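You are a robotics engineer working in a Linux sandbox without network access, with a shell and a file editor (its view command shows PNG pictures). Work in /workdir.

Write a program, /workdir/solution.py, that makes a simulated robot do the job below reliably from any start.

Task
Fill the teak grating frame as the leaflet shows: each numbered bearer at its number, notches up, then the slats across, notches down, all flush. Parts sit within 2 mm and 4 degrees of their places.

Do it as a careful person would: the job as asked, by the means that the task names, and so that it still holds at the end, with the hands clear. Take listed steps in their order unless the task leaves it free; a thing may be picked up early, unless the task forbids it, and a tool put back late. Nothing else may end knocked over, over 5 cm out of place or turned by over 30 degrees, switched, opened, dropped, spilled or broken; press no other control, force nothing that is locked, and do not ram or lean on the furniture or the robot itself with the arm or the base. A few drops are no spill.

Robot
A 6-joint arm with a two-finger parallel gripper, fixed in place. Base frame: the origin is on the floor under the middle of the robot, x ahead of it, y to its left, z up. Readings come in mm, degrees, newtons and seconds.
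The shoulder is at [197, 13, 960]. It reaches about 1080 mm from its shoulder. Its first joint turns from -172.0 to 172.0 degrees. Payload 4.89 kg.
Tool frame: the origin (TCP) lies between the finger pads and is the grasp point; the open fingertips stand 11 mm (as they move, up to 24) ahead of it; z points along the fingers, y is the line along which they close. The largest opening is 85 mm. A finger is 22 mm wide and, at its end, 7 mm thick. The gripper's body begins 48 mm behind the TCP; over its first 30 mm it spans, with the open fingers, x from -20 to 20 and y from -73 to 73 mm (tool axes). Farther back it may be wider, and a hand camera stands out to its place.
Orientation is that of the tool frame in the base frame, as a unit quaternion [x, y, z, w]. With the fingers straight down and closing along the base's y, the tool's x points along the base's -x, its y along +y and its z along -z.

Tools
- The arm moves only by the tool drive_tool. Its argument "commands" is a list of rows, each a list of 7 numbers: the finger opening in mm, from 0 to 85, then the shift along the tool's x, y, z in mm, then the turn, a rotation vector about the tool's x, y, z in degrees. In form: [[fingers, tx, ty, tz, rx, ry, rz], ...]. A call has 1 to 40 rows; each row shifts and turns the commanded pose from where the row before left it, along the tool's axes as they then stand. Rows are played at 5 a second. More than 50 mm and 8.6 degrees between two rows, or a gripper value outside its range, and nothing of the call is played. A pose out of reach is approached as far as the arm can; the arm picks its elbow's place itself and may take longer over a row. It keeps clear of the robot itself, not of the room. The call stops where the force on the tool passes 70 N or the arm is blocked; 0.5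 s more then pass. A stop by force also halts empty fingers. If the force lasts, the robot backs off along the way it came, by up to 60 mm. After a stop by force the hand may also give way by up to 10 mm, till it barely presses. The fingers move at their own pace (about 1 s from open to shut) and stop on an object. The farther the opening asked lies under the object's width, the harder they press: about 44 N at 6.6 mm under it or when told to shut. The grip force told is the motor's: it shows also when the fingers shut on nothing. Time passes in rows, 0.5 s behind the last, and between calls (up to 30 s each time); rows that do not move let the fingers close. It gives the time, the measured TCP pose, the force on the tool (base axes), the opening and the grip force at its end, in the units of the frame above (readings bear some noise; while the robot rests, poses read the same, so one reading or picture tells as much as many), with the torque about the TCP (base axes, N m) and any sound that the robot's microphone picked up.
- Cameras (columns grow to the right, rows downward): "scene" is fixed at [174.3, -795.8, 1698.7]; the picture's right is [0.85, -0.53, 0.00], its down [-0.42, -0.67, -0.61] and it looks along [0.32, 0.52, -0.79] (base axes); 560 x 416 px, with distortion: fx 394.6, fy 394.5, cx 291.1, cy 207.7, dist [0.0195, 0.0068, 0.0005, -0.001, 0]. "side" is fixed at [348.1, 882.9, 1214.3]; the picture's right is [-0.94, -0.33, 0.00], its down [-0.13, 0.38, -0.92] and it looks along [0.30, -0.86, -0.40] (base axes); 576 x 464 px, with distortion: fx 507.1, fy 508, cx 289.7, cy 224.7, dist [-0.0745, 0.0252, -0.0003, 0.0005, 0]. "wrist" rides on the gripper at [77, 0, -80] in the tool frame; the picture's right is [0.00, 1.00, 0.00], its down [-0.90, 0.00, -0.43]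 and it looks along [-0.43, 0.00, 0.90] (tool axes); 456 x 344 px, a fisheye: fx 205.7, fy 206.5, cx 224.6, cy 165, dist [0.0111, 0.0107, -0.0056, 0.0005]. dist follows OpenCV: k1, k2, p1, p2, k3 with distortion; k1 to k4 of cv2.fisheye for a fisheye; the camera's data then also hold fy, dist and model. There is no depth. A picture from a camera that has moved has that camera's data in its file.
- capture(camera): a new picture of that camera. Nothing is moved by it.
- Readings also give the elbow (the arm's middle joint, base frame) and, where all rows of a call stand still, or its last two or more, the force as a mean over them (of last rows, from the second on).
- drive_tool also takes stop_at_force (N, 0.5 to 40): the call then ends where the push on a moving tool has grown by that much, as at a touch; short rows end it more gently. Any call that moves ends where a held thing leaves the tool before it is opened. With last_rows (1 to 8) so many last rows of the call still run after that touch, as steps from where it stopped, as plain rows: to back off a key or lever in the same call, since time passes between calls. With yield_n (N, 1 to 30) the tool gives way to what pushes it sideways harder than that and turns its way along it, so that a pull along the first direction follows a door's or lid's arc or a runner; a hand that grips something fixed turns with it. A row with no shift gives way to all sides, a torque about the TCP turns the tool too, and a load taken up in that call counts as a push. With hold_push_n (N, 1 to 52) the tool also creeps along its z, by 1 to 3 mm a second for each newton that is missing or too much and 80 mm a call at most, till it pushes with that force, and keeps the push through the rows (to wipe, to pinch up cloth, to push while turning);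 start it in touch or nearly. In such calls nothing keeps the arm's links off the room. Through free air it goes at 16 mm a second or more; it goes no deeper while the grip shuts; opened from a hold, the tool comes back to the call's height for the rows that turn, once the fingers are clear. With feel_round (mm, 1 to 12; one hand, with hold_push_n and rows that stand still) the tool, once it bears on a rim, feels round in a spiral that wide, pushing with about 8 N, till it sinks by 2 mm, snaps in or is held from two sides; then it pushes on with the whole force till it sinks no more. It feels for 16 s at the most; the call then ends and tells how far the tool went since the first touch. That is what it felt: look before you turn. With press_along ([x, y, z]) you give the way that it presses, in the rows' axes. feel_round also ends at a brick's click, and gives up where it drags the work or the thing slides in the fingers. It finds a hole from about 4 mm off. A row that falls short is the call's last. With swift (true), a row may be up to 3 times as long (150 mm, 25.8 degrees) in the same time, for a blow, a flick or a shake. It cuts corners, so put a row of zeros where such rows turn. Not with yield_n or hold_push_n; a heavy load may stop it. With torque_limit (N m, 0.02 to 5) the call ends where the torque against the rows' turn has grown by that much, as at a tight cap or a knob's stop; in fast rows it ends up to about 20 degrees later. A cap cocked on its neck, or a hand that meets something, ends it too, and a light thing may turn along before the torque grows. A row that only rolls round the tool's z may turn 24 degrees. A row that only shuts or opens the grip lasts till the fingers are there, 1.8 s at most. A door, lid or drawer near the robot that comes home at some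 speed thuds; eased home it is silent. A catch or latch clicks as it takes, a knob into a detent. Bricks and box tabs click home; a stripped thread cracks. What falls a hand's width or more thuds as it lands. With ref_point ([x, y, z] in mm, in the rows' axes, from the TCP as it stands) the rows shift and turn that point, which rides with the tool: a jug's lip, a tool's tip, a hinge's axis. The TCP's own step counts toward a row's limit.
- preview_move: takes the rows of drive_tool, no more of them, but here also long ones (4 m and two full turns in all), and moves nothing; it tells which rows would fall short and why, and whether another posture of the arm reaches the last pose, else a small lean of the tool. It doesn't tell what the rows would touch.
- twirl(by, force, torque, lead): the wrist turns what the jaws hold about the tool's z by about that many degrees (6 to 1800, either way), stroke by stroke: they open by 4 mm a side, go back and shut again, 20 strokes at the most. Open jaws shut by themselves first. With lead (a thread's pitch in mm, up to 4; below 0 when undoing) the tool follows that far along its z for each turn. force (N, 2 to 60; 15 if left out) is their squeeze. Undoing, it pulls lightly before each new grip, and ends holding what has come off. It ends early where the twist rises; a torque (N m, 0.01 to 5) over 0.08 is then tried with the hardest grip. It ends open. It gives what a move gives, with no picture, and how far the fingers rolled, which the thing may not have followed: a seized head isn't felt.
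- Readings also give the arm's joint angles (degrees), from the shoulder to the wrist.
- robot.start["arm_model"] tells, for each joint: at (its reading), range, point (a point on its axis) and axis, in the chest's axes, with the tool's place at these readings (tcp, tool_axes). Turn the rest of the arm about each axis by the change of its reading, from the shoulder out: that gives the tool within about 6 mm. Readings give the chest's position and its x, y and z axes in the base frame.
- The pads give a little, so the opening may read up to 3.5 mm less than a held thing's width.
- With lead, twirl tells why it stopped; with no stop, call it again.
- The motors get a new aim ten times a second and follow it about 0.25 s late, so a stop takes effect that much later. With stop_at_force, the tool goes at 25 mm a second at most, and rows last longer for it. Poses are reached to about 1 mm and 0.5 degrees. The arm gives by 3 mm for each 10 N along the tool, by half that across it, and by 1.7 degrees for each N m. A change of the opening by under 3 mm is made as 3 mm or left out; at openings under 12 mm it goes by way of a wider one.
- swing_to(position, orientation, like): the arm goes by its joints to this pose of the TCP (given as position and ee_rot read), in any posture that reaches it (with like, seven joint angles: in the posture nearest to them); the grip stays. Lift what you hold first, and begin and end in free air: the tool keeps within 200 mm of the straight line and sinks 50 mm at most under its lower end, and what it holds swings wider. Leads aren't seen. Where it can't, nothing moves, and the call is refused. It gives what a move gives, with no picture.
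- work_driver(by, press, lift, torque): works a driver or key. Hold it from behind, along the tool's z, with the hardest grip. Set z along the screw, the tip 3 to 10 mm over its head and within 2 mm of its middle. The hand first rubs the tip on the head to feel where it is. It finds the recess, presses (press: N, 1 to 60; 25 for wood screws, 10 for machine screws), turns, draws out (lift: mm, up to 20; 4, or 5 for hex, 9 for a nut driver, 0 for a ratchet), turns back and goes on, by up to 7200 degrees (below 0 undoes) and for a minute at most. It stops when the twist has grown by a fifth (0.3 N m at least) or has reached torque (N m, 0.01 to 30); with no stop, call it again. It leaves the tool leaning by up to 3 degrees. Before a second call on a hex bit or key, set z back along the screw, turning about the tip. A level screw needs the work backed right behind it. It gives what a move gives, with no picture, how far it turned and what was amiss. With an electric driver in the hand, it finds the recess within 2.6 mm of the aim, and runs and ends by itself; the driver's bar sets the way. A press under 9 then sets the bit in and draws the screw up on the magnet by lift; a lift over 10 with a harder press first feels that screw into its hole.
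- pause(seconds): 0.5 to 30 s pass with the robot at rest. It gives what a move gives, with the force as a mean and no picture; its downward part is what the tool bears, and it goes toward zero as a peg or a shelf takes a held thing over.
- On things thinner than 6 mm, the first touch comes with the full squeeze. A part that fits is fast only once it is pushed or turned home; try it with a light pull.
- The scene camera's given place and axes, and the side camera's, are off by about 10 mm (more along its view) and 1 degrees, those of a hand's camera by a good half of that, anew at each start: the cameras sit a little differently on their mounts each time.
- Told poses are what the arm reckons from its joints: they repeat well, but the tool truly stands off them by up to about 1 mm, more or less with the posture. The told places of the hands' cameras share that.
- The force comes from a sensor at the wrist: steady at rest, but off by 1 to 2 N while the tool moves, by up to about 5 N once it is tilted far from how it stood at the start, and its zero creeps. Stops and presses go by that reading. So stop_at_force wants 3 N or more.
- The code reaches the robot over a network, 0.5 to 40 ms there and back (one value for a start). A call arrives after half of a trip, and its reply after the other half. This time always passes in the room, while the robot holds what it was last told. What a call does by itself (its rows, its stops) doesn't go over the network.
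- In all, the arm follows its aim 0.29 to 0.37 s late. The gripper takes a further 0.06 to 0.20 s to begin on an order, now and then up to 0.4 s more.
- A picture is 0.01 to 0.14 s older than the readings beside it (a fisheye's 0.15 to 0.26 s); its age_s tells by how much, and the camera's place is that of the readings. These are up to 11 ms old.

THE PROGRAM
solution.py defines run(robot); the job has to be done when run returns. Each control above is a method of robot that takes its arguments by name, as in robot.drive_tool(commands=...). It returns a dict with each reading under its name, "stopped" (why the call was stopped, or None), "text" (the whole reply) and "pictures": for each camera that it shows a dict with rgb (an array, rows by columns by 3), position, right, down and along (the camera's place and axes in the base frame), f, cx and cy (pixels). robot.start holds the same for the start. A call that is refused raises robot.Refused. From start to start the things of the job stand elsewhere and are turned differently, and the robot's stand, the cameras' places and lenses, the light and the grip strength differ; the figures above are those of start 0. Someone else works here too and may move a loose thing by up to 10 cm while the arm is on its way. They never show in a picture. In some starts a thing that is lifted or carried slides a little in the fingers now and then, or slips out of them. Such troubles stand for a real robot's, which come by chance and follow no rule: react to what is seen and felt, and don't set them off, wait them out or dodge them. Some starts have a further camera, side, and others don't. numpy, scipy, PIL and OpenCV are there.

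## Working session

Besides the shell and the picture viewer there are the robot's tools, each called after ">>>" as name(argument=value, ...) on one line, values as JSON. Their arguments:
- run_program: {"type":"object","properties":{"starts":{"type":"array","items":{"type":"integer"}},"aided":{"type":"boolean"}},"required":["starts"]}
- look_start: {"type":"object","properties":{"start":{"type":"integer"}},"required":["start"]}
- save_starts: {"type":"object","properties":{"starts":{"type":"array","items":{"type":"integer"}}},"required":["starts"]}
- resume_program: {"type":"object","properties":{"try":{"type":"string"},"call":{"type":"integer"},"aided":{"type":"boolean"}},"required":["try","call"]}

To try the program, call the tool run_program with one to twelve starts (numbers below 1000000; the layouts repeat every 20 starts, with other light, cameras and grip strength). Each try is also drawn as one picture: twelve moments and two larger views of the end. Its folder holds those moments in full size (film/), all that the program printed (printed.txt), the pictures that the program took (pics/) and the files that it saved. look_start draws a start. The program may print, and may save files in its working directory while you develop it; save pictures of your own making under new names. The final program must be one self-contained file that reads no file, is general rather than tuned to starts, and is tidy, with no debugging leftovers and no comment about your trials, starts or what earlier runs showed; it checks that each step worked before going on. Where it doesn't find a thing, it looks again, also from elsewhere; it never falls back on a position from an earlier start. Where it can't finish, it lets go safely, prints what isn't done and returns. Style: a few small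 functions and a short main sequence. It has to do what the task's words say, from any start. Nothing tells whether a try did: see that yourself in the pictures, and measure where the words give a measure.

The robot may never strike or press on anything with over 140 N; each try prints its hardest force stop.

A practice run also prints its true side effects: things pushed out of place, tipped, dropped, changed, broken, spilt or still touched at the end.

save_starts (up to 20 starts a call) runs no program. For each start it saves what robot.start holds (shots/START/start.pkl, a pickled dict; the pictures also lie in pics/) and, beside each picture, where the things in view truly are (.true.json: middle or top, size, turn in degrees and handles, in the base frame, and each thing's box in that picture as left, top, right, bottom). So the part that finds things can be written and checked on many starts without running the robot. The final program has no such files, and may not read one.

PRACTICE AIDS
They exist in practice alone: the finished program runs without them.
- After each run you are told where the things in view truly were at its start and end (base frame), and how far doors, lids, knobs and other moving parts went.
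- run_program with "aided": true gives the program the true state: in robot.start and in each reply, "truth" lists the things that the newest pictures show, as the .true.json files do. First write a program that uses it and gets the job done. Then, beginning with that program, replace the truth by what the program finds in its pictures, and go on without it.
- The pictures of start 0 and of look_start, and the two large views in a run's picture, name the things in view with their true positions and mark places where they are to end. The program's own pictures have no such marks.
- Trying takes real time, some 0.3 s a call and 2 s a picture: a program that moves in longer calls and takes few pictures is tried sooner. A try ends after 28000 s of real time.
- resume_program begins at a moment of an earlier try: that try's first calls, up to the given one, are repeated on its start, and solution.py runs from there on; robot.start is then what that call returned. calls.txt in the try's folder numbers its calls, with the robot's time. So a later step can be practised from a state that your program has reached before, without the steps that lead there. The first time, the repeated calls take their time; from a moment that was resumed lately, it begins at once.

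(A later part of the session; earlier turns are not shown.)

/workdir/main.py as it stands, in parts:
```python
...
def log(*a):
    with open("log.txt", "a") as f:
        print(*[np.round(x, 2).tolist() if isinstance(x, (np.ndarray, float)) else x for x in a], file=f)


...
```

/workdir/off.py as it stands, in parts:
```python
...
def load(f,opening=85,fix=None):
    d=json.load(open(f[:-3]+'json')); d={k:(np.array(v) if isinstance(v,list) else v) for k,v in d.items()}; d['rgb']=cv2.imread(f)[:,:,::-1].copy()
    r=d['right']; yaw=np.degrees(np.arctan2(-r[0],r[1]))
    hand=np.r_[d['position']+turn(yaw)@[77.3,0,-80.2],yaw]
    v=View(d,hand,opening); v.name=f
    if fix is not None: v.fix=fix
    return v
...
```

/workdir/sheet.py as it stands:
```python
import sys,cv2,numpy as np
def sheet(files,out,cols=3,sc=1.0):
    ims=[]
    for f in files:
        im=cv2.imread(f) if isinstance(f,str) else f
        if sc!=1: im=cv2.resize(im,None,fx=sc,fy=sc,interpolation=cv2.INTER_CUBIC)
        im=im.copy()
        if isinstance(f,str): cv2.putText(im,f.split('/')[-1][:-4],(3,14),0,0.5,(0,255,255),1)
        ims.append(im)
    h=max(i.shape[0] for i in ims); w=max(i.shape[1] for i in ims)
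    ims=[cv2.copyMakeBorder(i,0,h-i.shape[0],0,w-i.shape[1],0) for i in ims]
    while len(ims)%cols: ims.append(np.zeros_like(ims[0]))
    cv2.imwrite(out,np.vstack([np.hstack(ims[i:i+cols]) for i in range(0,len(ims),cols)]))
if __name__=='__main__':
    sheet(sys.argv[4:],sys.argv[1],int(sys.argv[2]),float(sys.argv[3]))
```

```bash
cd /workdir && grep -v "loose\|calib" runs/010_start7/log.txt | cut -c1-150 | sed -n '1,30p;70,100p'; grep -c RETRY runs/010_start7/log.txt;  grep  "insert\|press" runs/010_start7/log.txt
```

```text
spot 0.58 [748.6, 55.2, 765.0, 0.0]
frame [755.8, 53.57, 755.5, -0.17] 0.99
top 767.2
bearer 1 68.5
   seen [746.58, 378.09, 758.2, 0.77] 317.96 was [746.5, 376.74, 758.2, 0.57] 319.43
   measure [747.14, 377.99, 758.2, 0.72, 319.5] 0.81 0.0
   settle 2 [-0.14, -0.19, -0.2, 0.09]
   grip 14.7 [0.14, 0.0, -11.9, -0.0]
   hand [0.35, -0.43, -11.9, 0.13] [0.21, -0.43, -0.0, 0.13] 0.63 0.5 14.7
   hand [0.45, -0.37, -11.9, 0.06] [0.1, 0.06, 0.0, -0.08] 0.7 0.61 14.7
   hand [0.14, -0.36, -11.9, 0.14] [-0.31, 0.01, 0.0, 0.08] 0.76 0.82 14.7
   settle 2 [-0.04, 0.25, 0.5, 0.1]
   insert True [-0.14, 0.05, 0.1, 0.1] -0.6 [-0.2, -0.6, 0.2] [0.1, -0.05, 0.01]
   press -0.1 [-1.0, -0.1, 5.4]
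bearer 2 112.1
   seen [725.95, 526.8, 758.2, 10.45] 308.62 was [725.57, 526.34, 758.2, 10.55] 308.93
   measure [725.95, 526.88, 758.2, 10.49, 309.3] 0.82 0.0
   settle 1 [-0.45, -0.08, 0.5, -0.16]
   grip 14.7 [0.65, -0.0, -11.8, 0.0]
   hand [0.62, -0.42, -11.8, 0.1] [-0.04, -0.42, -0.0, 0.1] 0.67 0.64 14.7
   hand [0.65, -0.34, -11.8, 0.04] [0.04, 0.07, -0.0, -0.06] 0.74 0.71 14.7
   hand [0.6, -0.37, -11.8, 0.13] [-0.05, -0.03, -0.0, 0.09] 0.69 0.75 14.7
   settle 4 [-0.13, -0.11, -0.6, 0.09]
   insert True [0.17, -0.21, 1.3, 0.09] 0.6 [-0.1, -0.4, 0.0] [0.06, -0.02, 0.01]
   press -0.2 [-1.4, -0.1, 5.6]
bearer 3 153.5
   seen [802.21, 291.12, 758.2, 3.8] 297.24 was [801.7, 291.15, 758.2, 3.68] 297.68
   measure [802.88, 291.58, 758.2, 3.65, 299.1] 0.88 0.0
   settle 2 [-0.08, 0.02, 0.1, -0.1]
   grip 14.7 [-0.33, -0.0, -12.0, 0.0]
slat 1 316.2
   seen [814.07, -190.98, 758.2, 2.24] 242.79 was [812.92, -191.77, 758.2, 2.23] 241.39
   measure [813.61, -190.75, 758.2, 2.25, 241.8] 0.96 0.67
   settle 0 [0.17, -0.52, -0.3, -0.18]
   grip 15.2 [28.94, 0.0, -19.0, 0.0]
   hand [28.87, -0.47, -19.0, 0.18] [-0.07, -0.47, -0.0, 0.18] 0.82 1.0 14.7
   hand [28.93, -0.23, -19.0, 0.18] [0.06, 0.24, -0.0, -0.0] 0.82 1.0 14.7
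   hand [28.77, -0.48, -19.0, 0.11] [-0.16, -0.25, -0.0, -0.07] 0.7 1.0 14.7
   settle 5 [0.43, -0.66, -0.3, 0.18]
   insert False [-0.07, -0.46, 8.1, 0.18] 2.4 [-0.5, -0.4, 0.5] [0.05, -0.06, 0.02]
   hand [28.8, -0.46, -19.0, 0.04] [0.03, 0.02, -0.0, -0.07] 0.82 1.0 14.7
   settle 0 [0.16, -0.01, 0.7, -0.0]
   insert True [0.06, -0.11, 5.4, -0.0] -0.3 [-0.3, -0.3, 2.0] [0.05, -0.02, 0.03]
   press -0.0 [-1.3, -0.3, 5.3]
slat 2 361.1
   seen [758.46, -231.38, 758.2, -0.01] 241.05 was [758.45, -232.18, 758.2, -0.05] 241.45
   measure [759.16, -231.05, 758.2, -0.01, 241.8] 0.96 0.67
   settle 0 [0.24, -0.46, -0.7, -0.11]
   grip 14.7 [28.76, 0.0, -18.6, 0.0]
   hand [28.4, -0.47, -18.6, 0.16] [-0.36, -0.47, -0.0, 0.16] 0.82 1.0 14.7
   hand [28.39, -0.26, -18.6, 0.17] [-0.01, 0.2, 0.0, 0.01] 0.79 1.0 14.7
   hand [28.55, -0.42, -18.6, 0.13] [0.15, -0.15, -0.0, -0.04] 0.78 1.0 14.7
   settle 1 [0.09, -0.02, 0.4, -0.02]
   insert False [0.19, 0.18, 7.7, -0.02] 1.6 [-0.1, -0.1, 0.7] [-0.02, 0.0, 0.01]
   hand [28.5, -0.47, -18.6, 0.07] [-0.05, -0.05, -0.0, -0.06] 0.81 1.0 14.7
   settle 5 [-0.16, -0.64, -0.8, 0.03]
   insert True [-0.26, -0.34, 6.6, 0.03] 0.5 [-0.2, -0.6, 0.5] [0.1, -0.04, 0.03]
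   press 0.2 [-1.5, -0.8, 5.2]
slat 3 408.0
   seen [745.19, -263.34, 758.2, 0.83] 242.94 was [744.72, -263.44, 758.2, 0.86] 242.85
   measure [745.13, -263.04, 758.2, 0.96, 241.8] 0.98 0.83
0
   insert True [-0.14, 0.05, 0.1, 0.1] -0.6 [-0.2, -0.6, 0.2] [0.1, -0.05, 0.01]
   press -0.1 [-1.0, -0.1, 5.4]
   insert True [0.17, -0.21, 1.3, 0.09] 0.6 [-0.1, -0.4, 0.0] [0.06, -0.02, 0.01]
   press -0.2 [-1.4, -0.1, 5.6]
   insert True [0.4, -0.06, 1.5, 0.17] 0.8 [0.4, -0.1, 0.6] [0.03, -0.02, -0.03]
   press 0.1 [-1.2, -0.5, 5.3]
   insert True [0.06, -0.28, 0.2, -0.13] -0.5 [-0.1, -0.6, 0.7] [-0.01, -0.05, 0.03]
   press -0.1 [-1.1, -0.1, 5.1]
   insert True [0.53, -0.2, 0.4, 0.07] -0.3 [-0.6, 0.4, 1.1] [0.03, -0.11, 0.01]
   press 0.2 [-1.6, 0.4, 5.2]
   insert True [0.08, 0.19, 0.5, -0.04] -0.2 [-0.3, -0.1, 1.4] [0.13, -0.11, 0.0]
   press 0.2 [-1.4, -0.5, 4.6]
   insert False [-0.07, -0.46, 8.1, 0.18] 2.4 [-0.5, -0.4, 0.5] [0.05, -0.06, 0.02]
   insert True [0.06, -0.11, 5.4, -0.0] -0.3 [-0.3, -0.3, 2.0] [0.05, -0.02, 0.03]
   press -0.0 [-1.3, -0.3, 5.3]
   insert False [0.19, 0.18, 7.7, -0.02] 1.6 [-0.1, -0.1, 0.7] [-0.02, 0.0, 0.01]
   insert True [-0.26, -0.34, 6.6, 0.03] 0.5 [-0.2, -0.6, 0.5] [0.1, -0.04, 0.03]
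   press 0.2 [-1.5, -0.8, 5.2]
   insert True [0.44, -0.26, 6.2, -0.03] -0.4 [0.1, -0.7, 1.5] [0.06, 0.02, 0.02]
   press 0.1 [-1.3, -0.4, 5.1]
   insert True [0.2, -0.15, 7.0, -0.1] 0.7 [-0.3, -0.5, 0.4] [0.07, -0.03, 0.02]
   press -0.0 [-1.6, -0.3, 5.2]
   insert True [-0.18, 0.42, 6.8, -0.0] 1.1 [-1.1, -0.9, 2.9] [0.03, -0.23, 0.04]
   press 0.1 [-1.4, -0.7, 5.5]
   insert True [0.2, -0.41, 7.2, -0.1] 1.4 [-0.6, 0.5, 2.8] [0.04, -0.18, 0.09]
   insert True [-0.0, -0.17, 5.6, 0.06] -0.2 [-0.1, 0.3, 0.5] [0.03, 0.0, 0.02]
   press -0.0 [-1.5, -0.6, 5.1]
   insert True [-0.25, 0.17, 6.0, 0.03] -0.4 [-0.1, -0.5, 0.9] [0.07, -0.01, 0.02]
   press 0.1 [-0.8, -0.2, 5.4]
```

View /workdir/runs/010_start7/film.png

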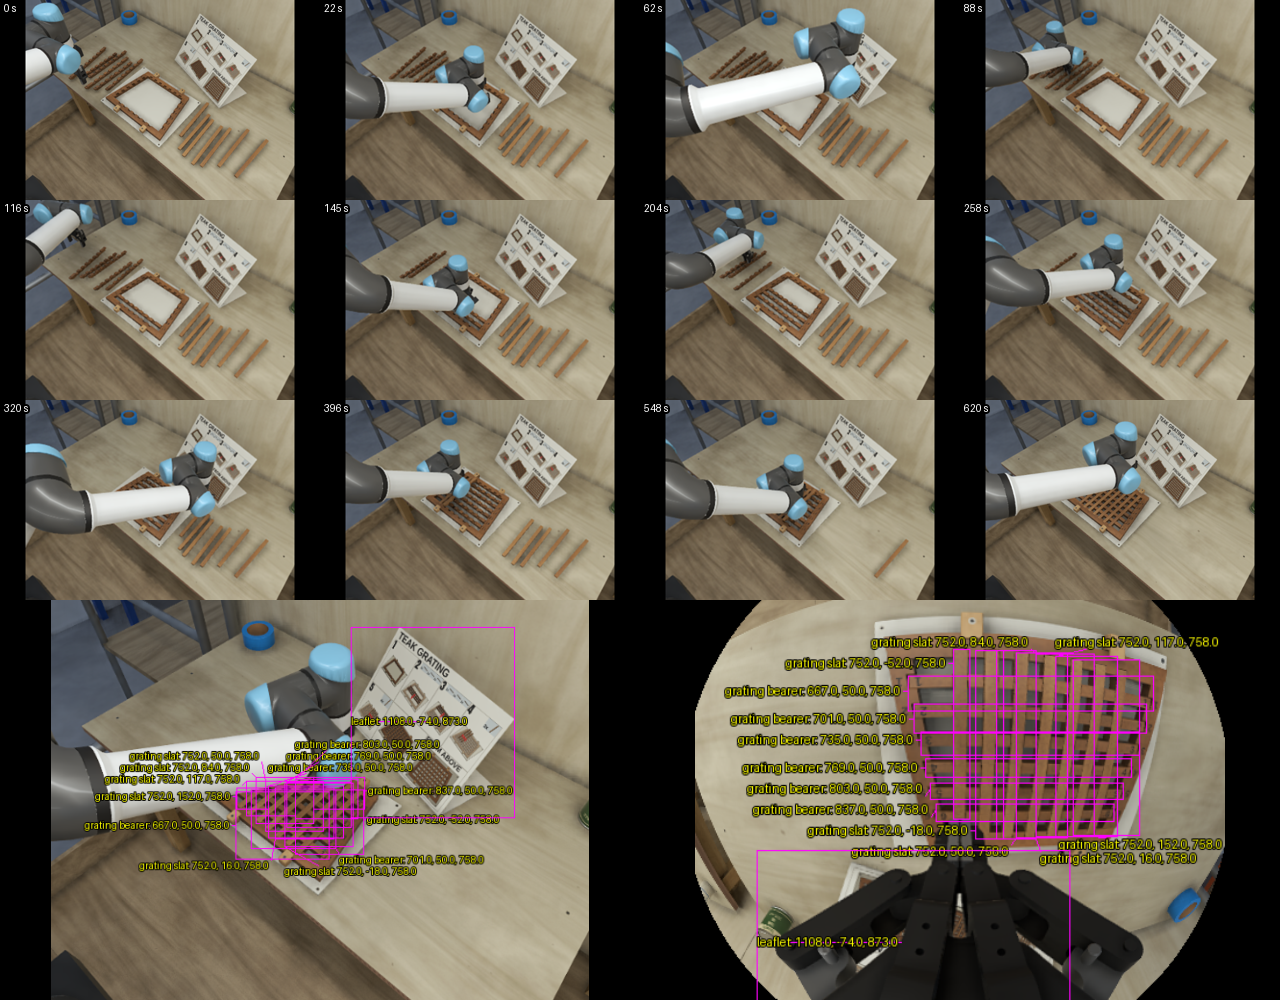

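>>> run_program(starts=[1,2,3,5,8,9])

```text
start 1: the program ran to its end; ended at 843 s after 630 calls; force stops 0; side effects: none; picture: runs/011_start1/film.png
truly, at the start (base frame, mm): grating bearer middle [737.0, 225.0, 749.0], turned 4.0 degrees; grating bearer middle [760.0, 394.0, 749.0], turned -2.0 degrees; grating bearer middle [773.0, 123.0, 749.0], turned 1.0 degrees; grating bearer middle [747.0, 271.0, 749.0], turned -1.0 degrees; grating bearer middle [719.0, 169.0, 749.0], turned -3.0 degrees; grating bearer middle [892.0, 327.0, 749.0], turned -9.0 degrees; grating slat middle [685.0, -339.0, 749.0], turned -1.0 degrees; grating slat middle [769.0, -378.0, 749.0], turned 0.0 degrees; grating slat middle [762.0, -413.0, 749.0], turned 1.0 degrees; grating slat middle [795.0, -457.0, 749.0], turned 3.0 degrees; grating slat middle [758.0, -500.0, 749.0], turned 0.0 degrees; grating slat middle [750.0, -537.0, 749.0], turned 1.0 degrees; grating slat middle [798.0, -620.0, 749.0], turned -14.0 degrees
truly, at the end (base frame, mm): grating bearer middle [667.0, -100.0, 758.0], turned 90.0 degrees; grating bearer middle [701.0, -100.0, 758.0], turned 90.0 degrees; grating bearer middle [735.0, -100.0, 758.0], turned 90.0 degrees; grating bearer middle [769.0, -100.0, 758.0], turned 90.0 degrees; grating bearer middle [803.0, -100.0, 758.0], turned 90.0 degrees; grating bearer middle [837.0, -100.0, 758.0], turned 90.0 degrees; grating slat middle [752.0, 2.0, 758.0], turned 0.0 degrees; grating slat middle [752.0, -32.0, 758.0], turned 0.0 degrees; grating slat middle [752.0, -66.0, 758.0], turned 0.0 degrees; grating slat middle [752.0, -100.0, 758.0], turned 0.0 degrees; grating slat middle [752.0, -134.0, 758.0], turned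 0.0 degrees; grating slat middle [752.0, -168.0, 758.0], turned 0.0 degrees; grating slat middle [798.0, -620.0, 749.0], turned -14.0 degrees
Not done: slat 7 is not in

start 2: the program ran to its end; ended at 679 s after 510 calls; force stops 0; side effects: none; picture: runs/011_start2/film.png
truly, at the start (base frame, mm): grating bearer middle [680.0, 424.0, 749.0], turned 0.0 degrees; grating bearer middle [712.0, 563.0, 749.0], turned 0.0 degrees; grating bearer middle [749.0, 331.0, 749.0], turned -7.0 degrees; grating bearer middle [690.0, 473.0, 749.0], turned -1.0 degrees; grating bearer middle [695.0, 383.0, 749.0], turned -1.0 degrees; grating bearer middle [691.0, 520.0, 749.0], turned -1.0 degrees; grating slat middle [664.0, -141.0, 749.0], turned -3.0 degrees; grating slat middle [708.0, -180.0, 749.0], turned 0.0 degrees; grating slat middle [785.0, -213.0, 749.0], turned -1.0 degrees; grating slat middle [735.0, -259.0, 749.0], turned 0.0 degrees; grating slat middle [708.0, -300.0, 749.0], turned 0.0 degrees; grating slat middle [661.0, -359.0, 749.0], turned 10.0 degrees; grating slat middle [683.0, -438.0, 749.0], turned 11.0 degrees
truly, at the end (base frame, mm): grating bearer middle [617.0, 100.0, 758.0], turned 90.0 degrees; grating bearer middle [651.0, 100.0, 758.0], turned 90.0 degrees; grating bearer middle [685.0, 100.0, 758.0], turned 90.0 degrees; grating bearer middle [719.0, 100.0, 758.0], turned 90.0 degrees; grating bearer middle [753.0, 100.0, 758.0], turned 90.0 degrees; grating bearer middle [787.0, 100.0, 758.0], turned 90.0 degrees; grating slat middle [702.0, 202.0, 758.0], turned 0.0 degrees; grating slat middle [702.0, 168.0, 758.0], turned 0.0 degrees; grating slat middle [701.0, 134.0, 758.0], turned 0.0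 degrees; grating slat middle [702.0, 100.0, 758.0], turned 0.0 degrees; grating slat middle [702.0, 66.0, 758.0], turned 0.0 degrees; grating slat middle [702.0, 32.0, 758.0], turned 0.0 degrees; grating slat middle [702.0, -2.0, 758.0], turned 0.0 degrees

start 3: the program ran to its end; ended at 302 s after 232 calls; force stops 0; side effects: none; picture: runs/011_start3/film.png
truly, at the start (base frame, mm): grating bearer middle [639.0, 382.0, 749.0], turned -1.0 degrees; grating bearer middle [696.0, 531.0, 749.0], turned 7.0 degrees; grating bearer middle [609.0, 267.0, 749.0], turned 0.0 degrees; grating bearer middle [655.0, 422.0, 749.0], turned -2.0 degrees; grating bearer middle [599.0, 319.0, 749.0], turned 6.0 degrees; grating bearer middle [658.0, 481.0, 749.0], turned 0.0 degrees; grating slat middle [600.0, -170.0, 749.0], turned 4.0 degrees; grating slat middle [645.0, -228.0, 749.0], turned -1.0 degrees; grating slat middle [661.0, -271.0, 749.0], turned 4.0 degrees; grating slat middle [642.0, -310.0, 749.0], turned 0.0 degrees; grating slat middle [655.0, -346.0, 749.0], turned -1.0 degrees; grating slat middle [659.0, -380.0, 749.0], turned 0.0 degrees; grating slat middle [700.0, -461.0, 749.0], turned 160.0 degrees
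truly, at the end (base frame, mm): grating bearer middle [567.0, 50.0, 758.0], turned 90.0 degrees; grating bearer middle [601.0, 50.0, 758.0], turned 90.0 degrees; grating bearer middle [609.0, 267.0, 749.0], turned 0.0 degrees; grating bearer middle [655.0, 422.0, 749.0], turned -2.0 degrees; grating bearer middle [599.0, 319.0, 749.0], turned 6.0 degrees; grating bearer middle [658.0, 481.0, 749.0], turned 0.0 degrees; grating slat middle [600.0, -170.0, 749.0], turned 4.0 degrees; grating slat middle [645.0, -228.0, 749.0], turned -1.0 degrees; grating slat middle [661.0, -271.0, 749.0], turned 4.0 degrees; grating slat middle [642.0, -310.0, 749.0], turned 0.0 degrees; grating slat middle [655.0, -346.0, 749.0], turned -1.0 degrees; grating slat middle [659.0, -380.0, 749.0], turned 0.0 degrees; grating slat middle [700.0, -461.0, 749.0], turned 160.0 degrees
Not done: bearer 3 is not in

start 5: the program ran to its end; ended at 185 s after 145 calls; force stops 0; side effects: none; picture: runs/011_start5/film.png
truly, at the start (base frame, mm): grating bearer middle [703.0, 283.0, 749.0], turned -2.0 degrees; grating bearer middle [822.0, 416.0, 749.0], turned 173.0 degrees; grating bearer middle [774.0, 170.0, 749.0], turned -5.0 degrees; grating bearer middle [652.0, 319.0, 749.0], turned 0.0 degrees; grating bearer middle [734.0, 236.0, 749.0], turned -4.0 degrees; grating bearer middle [652.0, 359.0, 749.0], turned -178.0 degrees; grating slat middle [721.0, -284.0, 749.0], turned -4.0 degrees; grating slat middle [660.0, -333.0, 749.0], turned 3.0 degrees; grating slat middle [650.0, -370.0, 749.0], turned 0.0 degrees; grating slat middle [620.0, -412.0, 749.0], turned -3.0 degrees; grating slat middle [658.0, -450.0, 749.0], turned 0.0 degrees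; grating slat middle [741.0, -490.0, 749.0], turned -3.0 degrees; grating slat middle [686.0, -619.0, 749.0], turned -6.0 degrees
truly, at the end (base frame, mm): grating bearer middle [661.0, 267.0, 749.0], turned -1.0 degrees; grating bearer middle [822.0, 416.0, 749.0], turned 173.0 degrees; grating bearer middle [774.0, 170.0, 749.0], turned -5.0 degrees; grating bearer middle [652.0, 319.0, 749.0], turned 0.0 degrees; grating bearer middle [734.0, 235.0, 749.0], turned -4.0 degrees; grating bearer middle [652.0, 359.0, 749.0], turned -178.0 degrees; grating slat middle [721.0, -284.0, 749.0], turned -4.0 degrees; grating slat middle [660.0, -333.0, 749.0], turned 3.0 degrees; grating slat middle [650.0, -370.0, 749.0], turned 0.0 degrees; grating slat middle [620.0, -412.0, 749.0], turned -3.0 degrees; grating slat middle [658.0, -450.0, 749.0], turned 0.0 degrees; grating slat middle [741.0, -490.0, 749.0], turned -3.0 degrees; grating slat middle [686.0, -619.0, 749.0], turned -6.0 degrees
Not done: bearer 1 is not in

start 8: the program ran to its end; ended at 177 s after 133 calls; force stops 0; side effects: grate bearer0 is still touched; picture: runs/011_start8/film.png
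truly, at the start (base frame, mm): grating bearer middle [635.0, 279.0, 749.0], turned -4.0 degrees; grating bearer middle [627.0, 437.0, 749.0], turned 16.0 degrees; grating bearer middle [611.0, 187.0, 749.0], turned 0.0 degrees; grating bearer middle [652.0, 319.0, 749.0], turned 0.0 degrees; grating bearer middle [630.0, 229.0, 749.0], turned 4.0 degrees; grating bearer middle [652.0, 362.0, 749.0], turned 0.0 degrees; grating slat middle [623.0, -275.0, 749.0], turned 6.0 degrees; grating slat middle [658.0, -330.0, 749.0], turned 0.0 degrees; grating slat middle [634.0, -378.0, 749.0], turned 0.0 degrees; grating slat middle [699.0, -415.0, 749.0], turned 0.0 degrees; grating slat middle [647.0, -455.0, 749.0], turned 0.0 degrees; grating slat middle [650.0, -490.0, 749.0], turned 0.0 degrees; grating slat middle [621.0, -610.0, 749.0], turned -19.0 degrees
truly, at the end (base frame, mm): grating bearer middle [567.0, -49.0, 905.0], turned 90.0 degrees; grating bearer middle [627.0, 437.0, 749.0], turned 16.0 degrees; grating bearer middle [611.0, 187.0, 749.0], turned 0.0 degrees; grating bearer middle [652.0, 319.0, 749.0], turned 0.0 degrees; grating bearer middle [630.0, 229.0, 749.0], turned 4.0 degrees; grating bearer middle [652.0, 362.0, 749.0], turned 0.0 degrees; grating slat middle [623.0, -275.0, 749.0], turned 6.0 degrees; grating slat middle [658.0, -330.0, 749.0], turned 0.0 degrees; grating slat middle [634.0, -378.0, 749.0], turned 0.0 degrees; grating slat middle [699.0, -415.0, 749.0], turned 0.0 degrees; grating slat middle [647.0, -455.0, 749.0], turned 0.0 degrees; grating slat middle [650.0, -490.0, 749.0], turned 0.0 degrees; grating slat middle [621.0, -610.0, 749.0], turned -19.0 degrees; leaflet middle [931.0, -70.0, 873.0], turned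 -86.0 degrees
Not done: a bar would not go in

start 9: the program ran to its end; ended at 660 s after 525 calls; force stops 0; side effects: none; picture: runs/011_start9/film.png
truly, at the start (base frame, mm): grating bearer middle [652.0, 222.0, 749.0], turned -2.0 degrees; grating bearer middle [622.0, 407.0, 749.0], turned 162.0 degrees; grating bearer middle [676.0, 140.0, 749.0], turned 5.0 degrees; grating bearer middle [650.0, 274.0, 749.0], turned 2.0 degrees; grating bearer middle [652.0, 183.0, 749.0], turned 0.0 degrees; grating bearer middle [628.0, 320.0, 749.0], turned 4.0 degrees; grating slat middle [701.0, -328.0, 749.0], turned 3.0 degrees; grating slat middle [755.0, -368.0, 749.0], turned 0.0 degrees; grating slat middle [641.0, -408.0, 749.0], turned 0.0 degrees; grating slat middle [590.0, -457.0, 749.0], turned 2.0 degrees; grating slat middle [688.0, -505.0, 749.0], turned 1.0 degrees; grating slat middle [622.0, -576.0, 749.0], turned -9.0 degrees; grating slat middle [716.0, -702.0, 749.0], turned 177.0 degrees
truly, at the end (base frame, mm): grating bearer middle [567.0, -100.0, 758.0], turned 90.0 degrees; grating bearer middle [601.0, -100.0, 758.0], turned -90.0 degrees; grating bearer middle [635.0, -100.0, 758.0], turned 90.0 degrees; grating bearer middle [669.0, -100.0, 758.0], turned 90.0 degrees; grating bearer middle [703.0, -100.0, 758.0], turned 90.0 degrees; grating bearer middle [737.0, -100.0, 758.0], turned 90.0 degrees; grating slat middle [652.0, 2.0, 758.0], turned 0.0 degrees; grating slat middle [652.0, -32.0, 758.0], turned 0.0 degrees; grating slat middle [652.0, -66.0, 758.0], turned 0.0 degrees; grating slat middle [652.0, -100.0, 758.0], turned 0.0 degrees; grating slat middle [652.0, -134.0, 758.0],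 turned 0.0 degrees; grating slat middle [652.0, -168.0, 758.0], turned 0.0 degrees; grating slat middle [717.0, -702.0, 749.0], turned 177.0 degrees
Not done: slat 7 is not in
```

```bash
cd /workdir && for s in 1 9; do echo == $s; grep -v "calib" runs/011_start$s/log.txt | cut -c1-140 | awk '/slat 7/{f=1} f' | head -14; grep -c RETRY runs/011_start$s/log.txt; done; for s in 3; do echo == $s; grep -v "calib" runs/011_start$s/log.txt | cut -c1-140 | awk '/bearer 3/{f=1} f' | head -18; done; for s in 5 8; do echo == $s; grep -v "calib\|loose.* 24.\.[0-9]*$" runs/011_start$s/log.txt | cut -c1-140 | head -34; done
```

```text
== 1
slat 7 760.1
RETRY
loose [794.49, -617.93, 758.1, -14.42] 229.51
slat 7 785.8
RETRY
loose [794.57, -617.62, 758.1, -14.47] 228.79
slat 7 812.8
RETRY
loose [796.67, -618.21, 758.1, -14.46] 230.97
3
== 9
slat 7 532.1
   seen [715.96, -702.48, 757.6, -2.66] 241.19 was [716.34, -703.6, 757.6, -2.63] 242.19
   measure [716.12, -702.9, 757.6, -2.94, 241.8] 1.0 1.0
   settle 5 [-3.95, 17.01, 26.9, 0.77]
RETRY
loose [715.75, -703.15, 757.6, -2.81] 241.62
slat 7 573.6
   seen [715.82, -702.78, 757.6, -2.7] 240.98 was [715.75, -703.15, 757.6, -2.81] 241.62
   measure [716.21, -702.74, 757.6, -2.68, 241.8] 1.0 1.0
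   settle 5 [-6.74, 14.49, 27.5, 0.74]
RETRY
loose [716.62, -702.93, 757.6, -2.47] 240.9
slat 7 615.3
   seen [715.57, -702.4, 757.6, -2.64] 240.92 was [716.62, -702.93, 757.6, -2.47] 240.9
3
== 3
bearer 3 179.8
   seen [608.38, 266.13, 757.7, -0.42] 298.24 was [609.29, 262.69, 757.7, -0.11] 298.33
   measure [609.59, 266.14, 757.7, -0.34, 299.1] 0.93 1.0
   settle 1 [0.21, -0.04, 1.0, 0.11]
RETRY
loose [609.11, 262.51, 757.7, -0.12] 298.73
loose [599.35, 318.44, 757.7, 5.52] 278.6
loose [600.1, -170.54, 757.7, 3.85] 240.83
loose [654.95, 421.93, 757.7, -2.28] 288.36
loose [642.24, -310.8, 757.7, -0.02] 242.36
loose [645.47, -228.62, 757.7, -1.21] 241.05
loose [658.36, 481.07, 757.7, 0.24] 268.46
loose [676.79, -667.03, 757.7, -0.12] 270.05
loose [677.22, -657.38, 757.7, -0.14] 266.97
loose [655.33, -346.57, 757.7, -1.71] 241.92
loose [658.7, -380.35, 757.7, 0.15] 241.47
loose [660.66, -271.51, 757.7, 3.59] 241.09
loose [699.31, -461.87, 757.7, -20.59] 240.98
== 5
spot 0.67 [649.0, -52.3, 765.0, 0.0]
frame [652.12, -54.48, 757.92, 0.15] 1.0
top 767.3
loose [650.61, 318.46, 758.3, -0.26] 287.81
loose [651.04, 358.97, 758.3, 2.22] 268.52
loose [701.68, 282.41, 758.3, -1.8] 320.39
loose [733.37, 234.99, 758.3, -4.04] 278.41
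loose [772.43, 170.02, 758.3, -4.99] 304.19
loose [836.7, 412.5, 758.3, -6.7] 312.74
bearer 1 67.0
   seen [701.47, 282.84, 758.3, -1.81] 319.09 was [701.68, 282.41, 758.3, -1.8] 320.39
   measure [691.6, 282.71, 758.3, -1.74, 319.5] 0.28 0.17
RETRY
loose [436.27, 510.35, 758.3, -90.33] 232.55
loose [659.66, 266.19, 758.3, -1.44] 319.69
loose [733.54, 234.99, 758.3, -3.98] 278.35
loose [651.42, 319.16, 758.3, -0.02] 288.37
loose [651.91, 359.25, 758.3, 2.11] 267.23
loose [670.52, -766.13, 758.3, -0.07] 259.43
loose [659.59, -333.78, 758.3, 2.88] 239.97
loose [772.74, 170.18, 758.3, -4.96] 301.6
loose [820.32, 415.62, 758.3, -6.73] 314.42
bearer 1 102.3
   seen [659.72, 266.54, 758.3, -1.63] 318.96 was [659.66, 266.19, 758.3, -1.44] 319.69
   measure [660.71, 267.15, 758.3, -1.54, 319.5] 0.88 0.33
   settle 1 [-0.41, 0.05, -0.1, -0.18]
RETRY
loose [436.46, 508.18, 758.3, 89.21] 238.32
loose [658.99, 266.16, 758.3, -1.57] 318.48
loose [651.19, 319.1, 758.3, -0.15] 288.77
loose [651.48, 359.12, 758.3, 2.23] 267.77
loose [733.09, 234.87, 758.3, -3.86] 274.98
loose [772.08, 169.85, 758.3, -5.11] 299.84
loose [820.86, 415.68, 758.3, -6.79] 314.78
== 8
spot 0.82 [652.0, -40.0, 765.0, 0.0]
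frame [652.7, -40.78, 770.82, 0.11] 1.0
top 766.7
loose [610.34, 186.5, 757.7, 0.51] 298.01
loose [634.27, 278.09, 757.7, -3.52] 320.22
loose [625.56, 436.96, 757.7, 15.72] 306.85
loose [628.71, 229.0, 757.7, 3.8] 277.52
loose [650.58, 318.74, 757.7, 0.37] 289.61
loose [650.61, 360.92, 757.7, -0.1] 270.03
bearer 1 69.9
   seen [634.02, 278.35, 757.7, -3.5] 319.09 was [634.27, 278.09, 757.7, -3.52] 320.22
   measure [634.61, 278.76, 757.7, -3.49, 319.5] 0.92 1.0
   settle 1 [0.19, 0.44, -0.4, 0.05]
   grip 14.8 [-0.18, -0.0, -12.6, -0.0]
   hand [-0.3, 0.13, -12.6, -0.08] [-0.12, 0.13, 0.0, -0.08] 0.87 0.76 14.8
   hand [-0.5, 0.2, -12.6, -0.01] [-0.2, 0.07, 0.0, 0.07] 0.86 0.72 14.8
   hand [-0.39, 0.28, -12.6, 0.19] [0.11, 0.09, 0.0, 0.2] 0.84 0.84 14.8
   settle 5 [-0.48, 0.12, -0.2, -0.25]
   insert False [-0.28, 0.12, 9.2, -0.25] 8.5 [0.1, -0.1, 0.9] [-0.04, -0.03, 0.05]
   hand [-0.43, 0.29, -12.6, 0.17] [-0.04, 0.01, 0.0, -0.02] 0.83 0.88 14.8
   settle 5 [0.41, 0.07, -0.2, 0.13]
   insert False [0.21, -0.23, 4.5, 0.13] 3.8 [0.5, 0.0, -0.3] [0.02, 0.03, 0.03]
   hand [-0.89, 0.44, -12.6, 0.35] [-0.46, 0.15, -0.0, 0.18] 0.67 0.4 14.8
   settle 5 [0.25, 0.12, 0.5, 0.15]
   insert False [0.35, 0.22, 4.3, 0.15] 3.6 [-0.2, -0.3, -0.4] [-0.01, -0.04, 0.01]
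   hand [0.28, 0.43, -12.6, 0.3] [1.17, -0.01, 0.0, -0.05] 0.71 0.36 14.8
   settle 5 [0.77, -0.11, 0.0, -0.23]
   insert False [0.77, 0.09, 4.3, -0.06] 3.6 [0.5, -0.1, -0.3] [0.02, 0.09, 0.07]
   hand [0.53, 0.4, -12.6, 0.41] [0.25, -0.03, 0.0, 0.11] 0.7 0.4 14.8
   settle 5 [0.01, 0.04, 0.2, -0.04]
   insert False [-0.19, -0.76, 4.6, -0.04] 3.9 [-0.1, 1.0, -0.2] [-0.29, -0.06, 0.03]
   hand [-0.32, 0.36, -12.6, 0.03] [-0.85, -0.03, 0.0, -0.37] 0.76 0.68 14.8
   settle 5 [0.14, 0.18, -0.4, -0.01]
   insert False [0.44, 0.58, 8.5, -0.01] 7.8 [-0.8, 0.2, -0.6] [0.08, -0.12, 0.02]
```

```bash
cd /workdir && grep calib runs/011_start8/log.txt | tail -2; ls runs/011_start8/pics/*wrist.png | tail -9 | head -6 > /tmp/l; python3 sheet.py v/a.png 3 1.3 $(cat /tmp/l)
```

```text
calib [651.17, -50.25, 766.7, 0.04, 0.48, -0.43, -0.11, -6.94, -0.52, 3.93] [1.0, 0.96, 0.98, 0.99, 0.99, 0.99, 0.96, 0.9]
calib [651.2, -50.25, 766.7, 0.04, 0.5, -0.41, -0.09, -7.06, -0.48, 3.98] [1.0, 0.95, 0.98, 0.99, 0.99, 0.98, 0.96, 0.93, 0.92]
```

View /workdir/v/a.png

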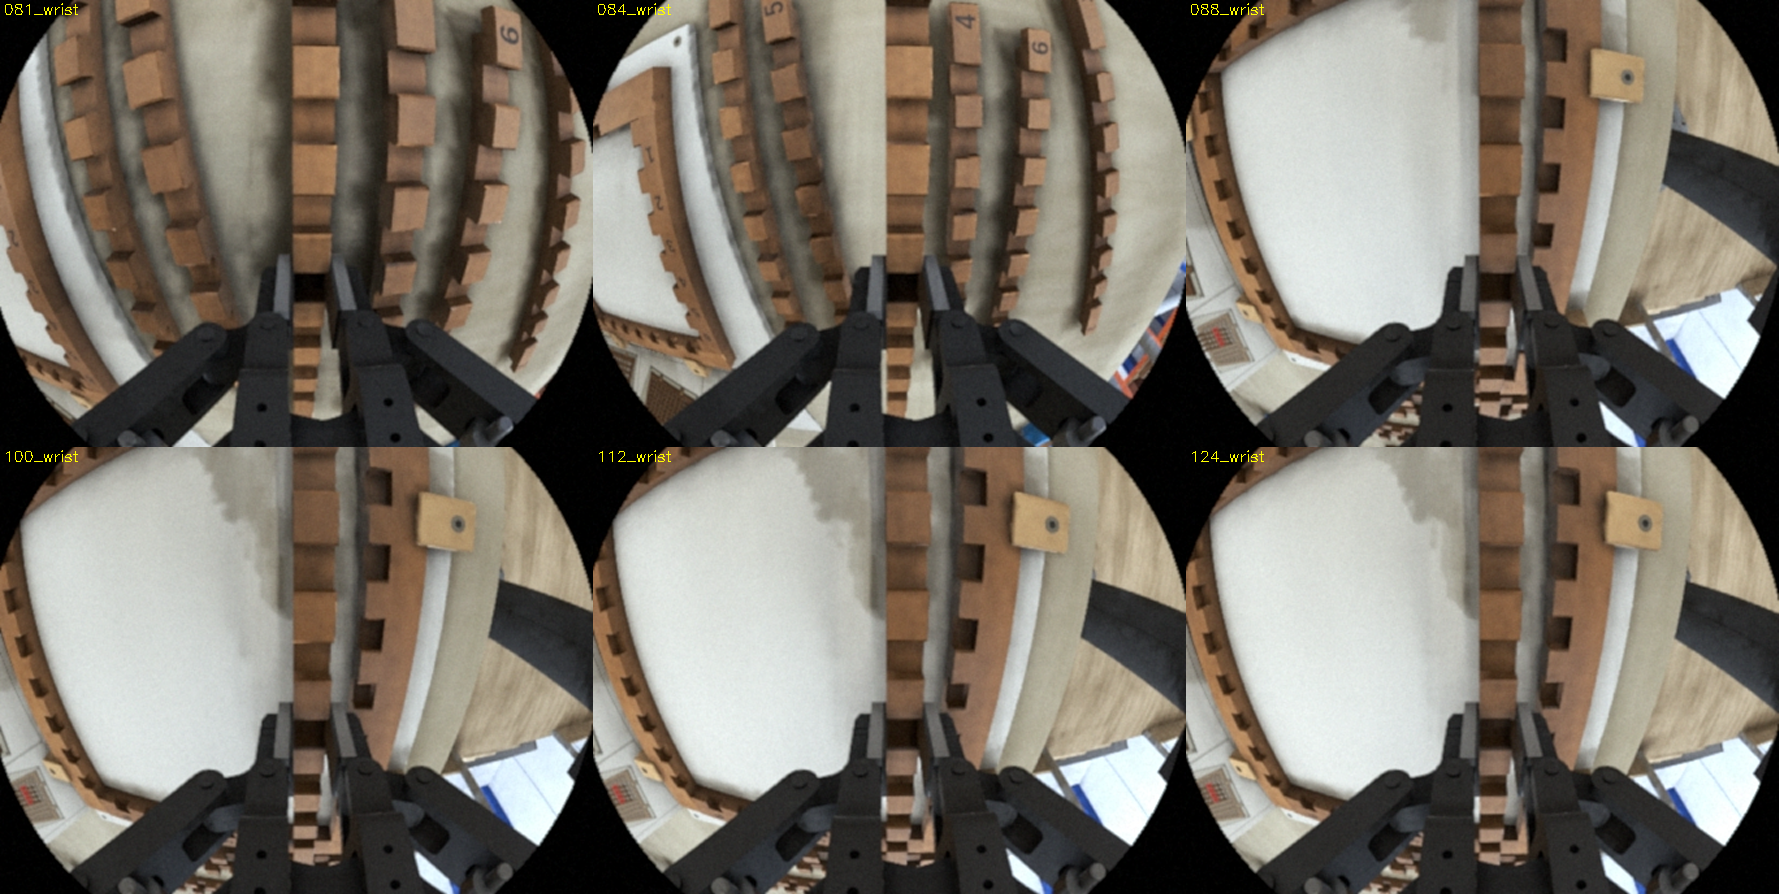

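```bash
cd /workdir && cat > stat.py_ <<'E'
E
rm stat.py_; cat > st.py <<'E'
import sys,glob,re,numpy as np
for f in sorted(sum([glob.glob(f'runs/{a}*/log.txt') for a in sys.argv[1:]],[])):
    out=[];cur=None;hands=[]
    for l in open(f):
        if l.startswith(('bearer','slat')): out.append(' '+l[0]+l.split()[1]+':')
        elif 'insert' in l:
            m=re.search(r'\] (-?[\d.]+) \[',l); z=float(m.group(1)); out.append('ok' if z<1.2 else f'{z:.0f},')
        elif l.startswith('RETRY'): out.append('R')
        elif 'LOST' in l: out.append('LOST')
        elif 'STOP' in l: out.append('STOP')
        elif l.startswith('   hand'):
            hands.append(eval(l[8:l.index(']')+1]))
        elif l.startswith('calib'): cal=l[6:l.index(']')+1]
    h=np.array(hands) if hands else np.zeros((1,4))
    print(f.split('/')[1],cal,'\n   ',''.join(out),'\n    hand y %.2f±%.2f yaw %.2f±%.2f'%(h[:,1].mean(),h[:,1].std(),h[:,3].mean(),h[:,3].std()))
E
python3 st.py 010 011; sed -n 84,100p runs/011_start8/calls.txt
```

```text
010_start7 [752.9, 49.35, 767.2, 0.04, -0.08, -0.45, -0.42, -0.7, 1.69, -11.52] 
     b1:ok b2:ok b3:ok b4:ok b5:ok b6:ok s1:2,ok s2:2,ok s3:ok s4:ok s5:ok s6:1,ok s7:ok 
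    hand y -0.42±0.09 yaw 0.07±0.07
011_start1 [752.25, -98.63, 767.1, -0.01, -0.2, 0.35, -0.06, 1.19, 0.26, 1.22] 
     b1:4,11,4,ok b2:7,8,5,ok b3:ok b4:8,ok b5:7,4,ok b6:8,4,1,4,1, s1:ok s2:10,2,ok s3:ok s4:1, s5:ok s6:3,ok s7:R s7:R s7:R 
    hand y 0.41±0.06 yaw -0.03±0.10
011_start2 [701.8, 99.92, 766.7, -0.14, 0.46, -0.25, -0.35, -2.15, -0.74, -1.1] 
     b1:8,4,4,ok b2:ok b3:3,ok b4:ok b5:R b5:ok b6:ok s1:2,ok s2:ok s3:ok s4:ok s5:ok s6:ok s7:ok 
    hand y 0.17±0.06 yaw -0.07±0.08
011_start3 [652.65, 49.84, 766.7, -0.11, 0.4, -0.14, -0.3, 0.05, -1.17, -3.24] 
     b1:7,7,8,ok b2:ok b3:R b3:R b3:R 
    hand y -0.03±0.03 yaw -0.05±0.03
011_start5 [651.74, -49.96, 767.3, -0.08, -0.44, -0.27, 0.09, 6.04, 0.5, -9.25] 
     b1:R b1:R b1:R 
    hand y 0.00±0.00 yaw 0.00±0.00
011_start8 [651.2, -50.25, 766.7, 0.04, 0.5, -0.41, -0.09, -7.06, -0.48, 3.98] 
     b1:8,4,4,4,4,8, 
    hand y 0.32±0.10 yaw 0.17±0.17
011_start9 [651.82, -100.36, 766.6, -0.02, -0.79, -0.41, -0.34, 2.78, 2.52, 8.68] 
     b1:8,ok b2:ok b3:ok b4:ok b5:ok b6:ok s1:ok s2:ok s3:ok s4:ok s5:ok s6:ok s7:R s7:R s7:R 
    hand y -0.23±0.07 yaw -0.03±0.08
84 111.0 s drive_tool
85 112.3 s drive_tool
86 113.6 s drive_tool
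87 114.9 s drive_tool
88 116.2 s drive_tool
89 119.6 s drive_tool
90 120.9 s drive_tool
91 122.0 s drive_tool
92 122.0 s capture
93 123.3 s drive_tool
94 124.6 s drive_tool
95 125.9 s drive_tool
96 127.2 s drive_tool
97 128.5 s drive_tool
98 129.8 s drive_tool
99 133.1 s drive_tool
100 134.3 s drive_tool
```

```bash
cd /workdir && cat > solution.py <<'E'
import numpy as np
from scipy.spatial.transform import Rotation
def show(r):
    a=(Rotation.from_quat(r['ee_rot'])*Rotation.from_euler('y',180,degrees=True)).as_euler('ZYX',degrees=True)
    print(round(r['time_s'],1),np.round(r['position'],1),np.round(a,2),r['force'],r['moment'],r['stopped'])
def run(robot):
    show(robot.start)
    for amp in (1.0,1.5,2.0,2.5):
        t=np.linspace(0,2*np.pi,25)
        path=amp*np.stack([np.sin(2*t),0.7*np.sin(t),0*t,0*t,0*t,0.5*np.sin(3*t)],1)
        rows=[[0.0,*map(float,d)] for d in np.diff(path,axis=0)]
        r=robot.drive_tool(commands=rows,hold_push_n=3)
        show(r)
    print(r['text'][:900])
E
```

```text
(no output)
```

>>> resume_program(try="011_start8", call=89)

```text
start 8: the program ran to its end; ended at 142 s after 4 calls; force stops 0; side effects: grate bearer0 is still touched; picture: runs/012_start8/film.png
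truly, at the start (base frame, mm): grating bearer middle [635.0, 279.0, 749.0], turned -4.0 degrees; grating bearer middle [627.0, 437.0, 749.0], turned 16.0 degrees; grating bearer middle [611.0, 187.0, 749.0], turned 0.0 degrees; grating bearer middle [652.0, 319.0, 749.0], turned 0.0 degrees; grating bearer middle [630.0, 229.0, 749.0], turned 4.0 degrees; grating bearer middle [652.0, 362.0, 749.0], turned 0.0 degrees; grating slat middle [623.0, -275.0, 749.0], turned 6.0 degrees; grating slat middle [658.0, -330.0, 749.0], turned 0.0 degrees; grating slat middle [634.0, -378.0, 749.0], turned 0.0 degrees; grating slat middle [699.0, -415.0, 749.0], turned 0.0 degrees; grating slat middle [647.0, -455.0, 749.0], turned 0.0 degrees; grating slat middle [650.0, -490.0, 749.0], turned 0.0 degrees; grating slat middle [621.0, -610.0, 749.0], turned -19.0 degrees
truly, at the end (base frame, mm): grating bearer middle [567.0, -50.0, 758.0], turned 90.0 degrees; grating bearer middle [627.0, 437.0, 749.0], turned 16.0 degrees; grating bearer middle [611.0, 187.0, 749.0], turned 0.0 degrees; grating bearer middle [652.0, 319.0, 749.0], turned 0.0 degrees; grating bearer middle [630.0, 229.0, 749.0], turned 4.0 degrees; grating bearer middle [652.0, 362.0, 749.0], turned 0.0 degrees; grating slat middle [623.0, -275.0, 749.0], turned 6.0 degrees; grating slat middle [658.0, -330.0, 749.0], turned 0.0 degrees; grating slat middle [634.0, -378.0, 749.0], turned 0.0 degrees; grating slat middle [699.0, -415.0, 749.0], turned 0.0 degrees; grating slat middle [647.0, -455.0, 749.0], turned 0.0 degrees; grating slat middle [650.0, -490.0, 749.0], turned 0.0 degrees; grating slat middle [621.0, -610.0, 749.0], turned -19.0 degrees; leaflet middle [931.0, -70.0, 873.0], turned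 -86.0 degrees
119.6 [566.7 -49.9 783.8] [90.   -0.41  0.24] [0.5, 0.0, -0.3] [0.02, 0.03, 0.03] stopped in row 15: the force on the tool changed by as much as was asked; the commanded pose now lies on the row's line, as far along as the tool got
125.1 [567.  -50.4 781.1] [90.16 -0.24  0.4 ] [1.0, -2.3, 2.4] [-0.27, -0.06, -0.05] None
130.6 [567.3 -50.3 778.9] [90.16 -0.24  0.24] [1.7, -0.9, 1.3] [-0.1, 0.03, -0.02] None
136.1 [567.  -50.1 778.8] [90.16 -0.16  0.32] [1.8, -1.9, -0.4] [-0.03, 0.05, -0.05] None
141.6 [567.1 -49.9 778.7] [90.   -0.16  0.32] [0.8, -2.3, 1.8] [0.01, -0.05, 0.05] None
time_s: 141.6
position: [567.1, -49.9, 778.7]
ee_rot: [0.707, -0.707, -0.003, 0.001]
force: [0.8, -2.3, 1.8]
moment: [0.01, -0.05, 0.05]
width: 15.1
grasp_force: 29.1
joint angles: [-20.9, 24.3, 0.0, 121.9, 145.8, 89.9, -110.9]
elbow: [226.2, -56.0, 1346.9]
joints allow a turn about the tool's z of: [280.0, -60.0]
chest position: [-0.1, -0.1, 959.9]
chest axes: [[1.0, 0.0, 0.0], [0.0, 1.0, 0.0], [0.0, 0.0, 1.0]]
```

```bash
cd /workdir && python3 - <<'E'
import pickle,json,numpy as np
np.set_printoptions(suppress=True,precision=1,linewidth=200)
s=pickle.load(open('shots/9/start.pkl','rb'))
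print(s['arm_model']); print(s.keys())
for i in range(20):
    s=pickle.load(open(f'shots/{i}/start.pkl','rb'))
    T=[t for t in json.load(open(f'shots/{i}/pics/000_scene.true.json'))['things'] if 'grating' in t['name']]
    m=s['arm_model']; j=m['joints'] if 'joints' in m else m
    p0=np.array(j[0]['point'])
    r=sorted([(round(np.hypot(t['centre'][0]-p0[0],t['centre'][1]-p0[1])),t['name'][8],t['yaw']) for t in T])[-2:]
    print(i,p0,s['chest position'] if 'chest position' in s else '',r)
E
cat > solution.py <<'E'
import numpy as np
def run(robot):
    p=np.array(robot.start['position'])
    print(p, robot.start['ee_rot'])
    for t in ([687,-701,776],[687,-701,830],[640,-699,776],[691,-701,918],[769,-613,776],[769,-613,830]):
        d=np.array(t)-p
        r=robot.preview_move(commands=[[23,-d[0]*.5,0,0,0,0,0],[23,-d[0]*.5,d[1],-d[2],0,0,0]])
        print(t,r['text'][:500])
E
```

```text
{'at': [-14.32, 8.47, 0.0, 97.29, 105.73, 90.0, -14.31], 'range': [[-170.0, 170.0], [-95.0, 112.0], [0.0, 0.0], [2.0, 164.0], [-66.0, 273.0], [-170.0, 170.0], [-175.0, 175.0]], 'point': [[60.0, 0.0, 0.0], [94.1, 133.7, 0.0], [94.1, 133.7, 0.0], [122.4, -8.7, 420.4], [488.0, -102.0, 313.9], [519.4, 21.1, 313.9], [616.2, -3.6, 213.8]], 'axis': [[0.0, 0.0, 1.0], [0.2473, 0.9689, 0.0], [0.0, 0.0, 0.0], [0.2473, 0.9689, 0.0], [-0.2473, -0.9689, 0.0], [-0.9689, 0.2473, 0.0005], [-0.0005, 0.0001, -1.0]], 'slides': [False, False, False, False, False, False, False], 'tcp': [616.1, -3.6, 71.8], 'tool_axes': [[-1.0, 0.0002, 0.0005], [0.0002, 1.0, 0.0001], [-0.0005, 0.0001, -1.0]]}
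dict_keys(['stopped', 'text', 'time_s', 'position', 'ee_rot', 'force', 'moment', 'width', 'grasp_force', 'joint angles', 'elbow', 'chest position', 'chest axes', 'pictures', 'arm_model'])Traceback (most recent call last):
  File "<stdin>", line 9, in <module>
KeyError: 0
```

>>> run_program(starts=[9], aided=true)

```text
start 9: the program ran to its end; ended at 0 s after 6 calls; force stops 0; side effects: none; picture: runs/013_start9/film.png
truly, at the start (base frame, mm): grating bearer middle [652.0, 222.0, 749.0], turned -2.0 degrees; grating bearer middle [622.0, 407.0, 749.0], turned 162.0 degrees; grating bearer middle [676.0, 140.0, 749.0], turned 5.0 degrees; grating bearer middle [650.0, 274.0, 749.0], turned 2.0 degrees; grating bearer middle [652.0, 183.0, 749.0], turned 0.0 degrees; grating bearer middle [628.0, 320.0, 749.0], turned 4.0 degrees; grating slat middle [701.0, -328.0, 749.0], turned 3.0 degrees; grating slat middle [755.0, -368.0, 749.0], turned 0.0 degrees; grating slat middle [641.0, -408.0, 749.0], turned 0.0 degrees; grating slat middle [590.0, -457.0, 749.0], turned 2.0 degrees; grating slat middle [688.0, -505.0, 749.0], turned 1.0 degrees; grating slat middle [622.0, -576.0, 749.0], turned -9.0 degrees; grating slat middle [716.0, -702.0, 749.0], turned 177.0 degrees
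truly, at the end (base frame, mm): grating bearer middle [652.0, 222.0, 749.0], turned -2.0 degrees; grating bearer middle [622.0, 407.0, 749.0], turned 162.0 degrees; grating bearer middle [676.0, 140.0, 749.0], turned 5.0 degrees; grating bearer middle [650.0, 274.0, 749.0], turned 2.0 degrees; grating bearer middle [652.0, 183.0, 749.0], turned 0.0 degrees; grating bearer middle [628.0, 320.0, 749.0], turned 4.0 degrees; grating slat middle [701.0, -328.0, 749.0], turned 3.0 degrees; grating slat middle [755.0, -368.0, 749.0], turned 0.0 degrees; grating slat middle [641.0, -408.0, 749.0], turned 0.0 degrees; grating slat middle [590.0, -457.0, 749.0], turned 2.0 degrees; grating slat middle [688.0, -505.0, 749.0], turned 1.0 degrees; grating slat middle [622.0, -576.0, 749.0], turned -9.0 degrees; grating slat middle [716.0, -702.0, 749.0], turned 177.0 degrees
[ 616.2   -3.6 1031.6] [0.0, 1.0, 0.0, 0.0]
[687, -701, 776] would fall short: row 2 (row 2: joint 3 at its end (1 is at the shoulder); short by 21.0 mm and 0.0 degrees; no clear posture reaches the last pose from here; it does with the tool turned by [-30.0, 0.0, 0.0] degrees about the base axes)
[687, -701, 830] would fall short: row 2 (row 2: joint 3 at its end (1 is at the shoulder); short by 28.0 mm and 0.0 degrees; no clear posture reaches the last pose from here; it does with the tool turned by [-30.0, 0.0, 0.0] degrees about the base axes)
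[640, -699, 776] every row is in reach
[691, -701, 918] would fall short: row 2 (row 2: joint 3 at its end (1 is at the shoulder); short by 55.0 mm and 0.0 degrees; no clear posture reaches the last pose from here; it does with the tool turned by [-21.0, -21.0, 0.0] degrees about the base axes)
[769, -613, 776] would fall short: row 2 (row 2: joint 3 at its end (1 is at the shoulder); short by 17.0 mm and 0.0 degrees; no clear posture reaches the last pose from here; it does with the tool turned by [-30.0, 0.0, 0.0] degrees about the base axes)
[769, -613, 830] would fall short: row 2 (row 2: joint 3 at its end (1 is at the shoulder); short by 26.0 mm and 0.0 degrees; no clear posture reaches the last pose from here; it does with the tool turned by [0.0, -30.0, 0.0] degrees about the base axes)
```

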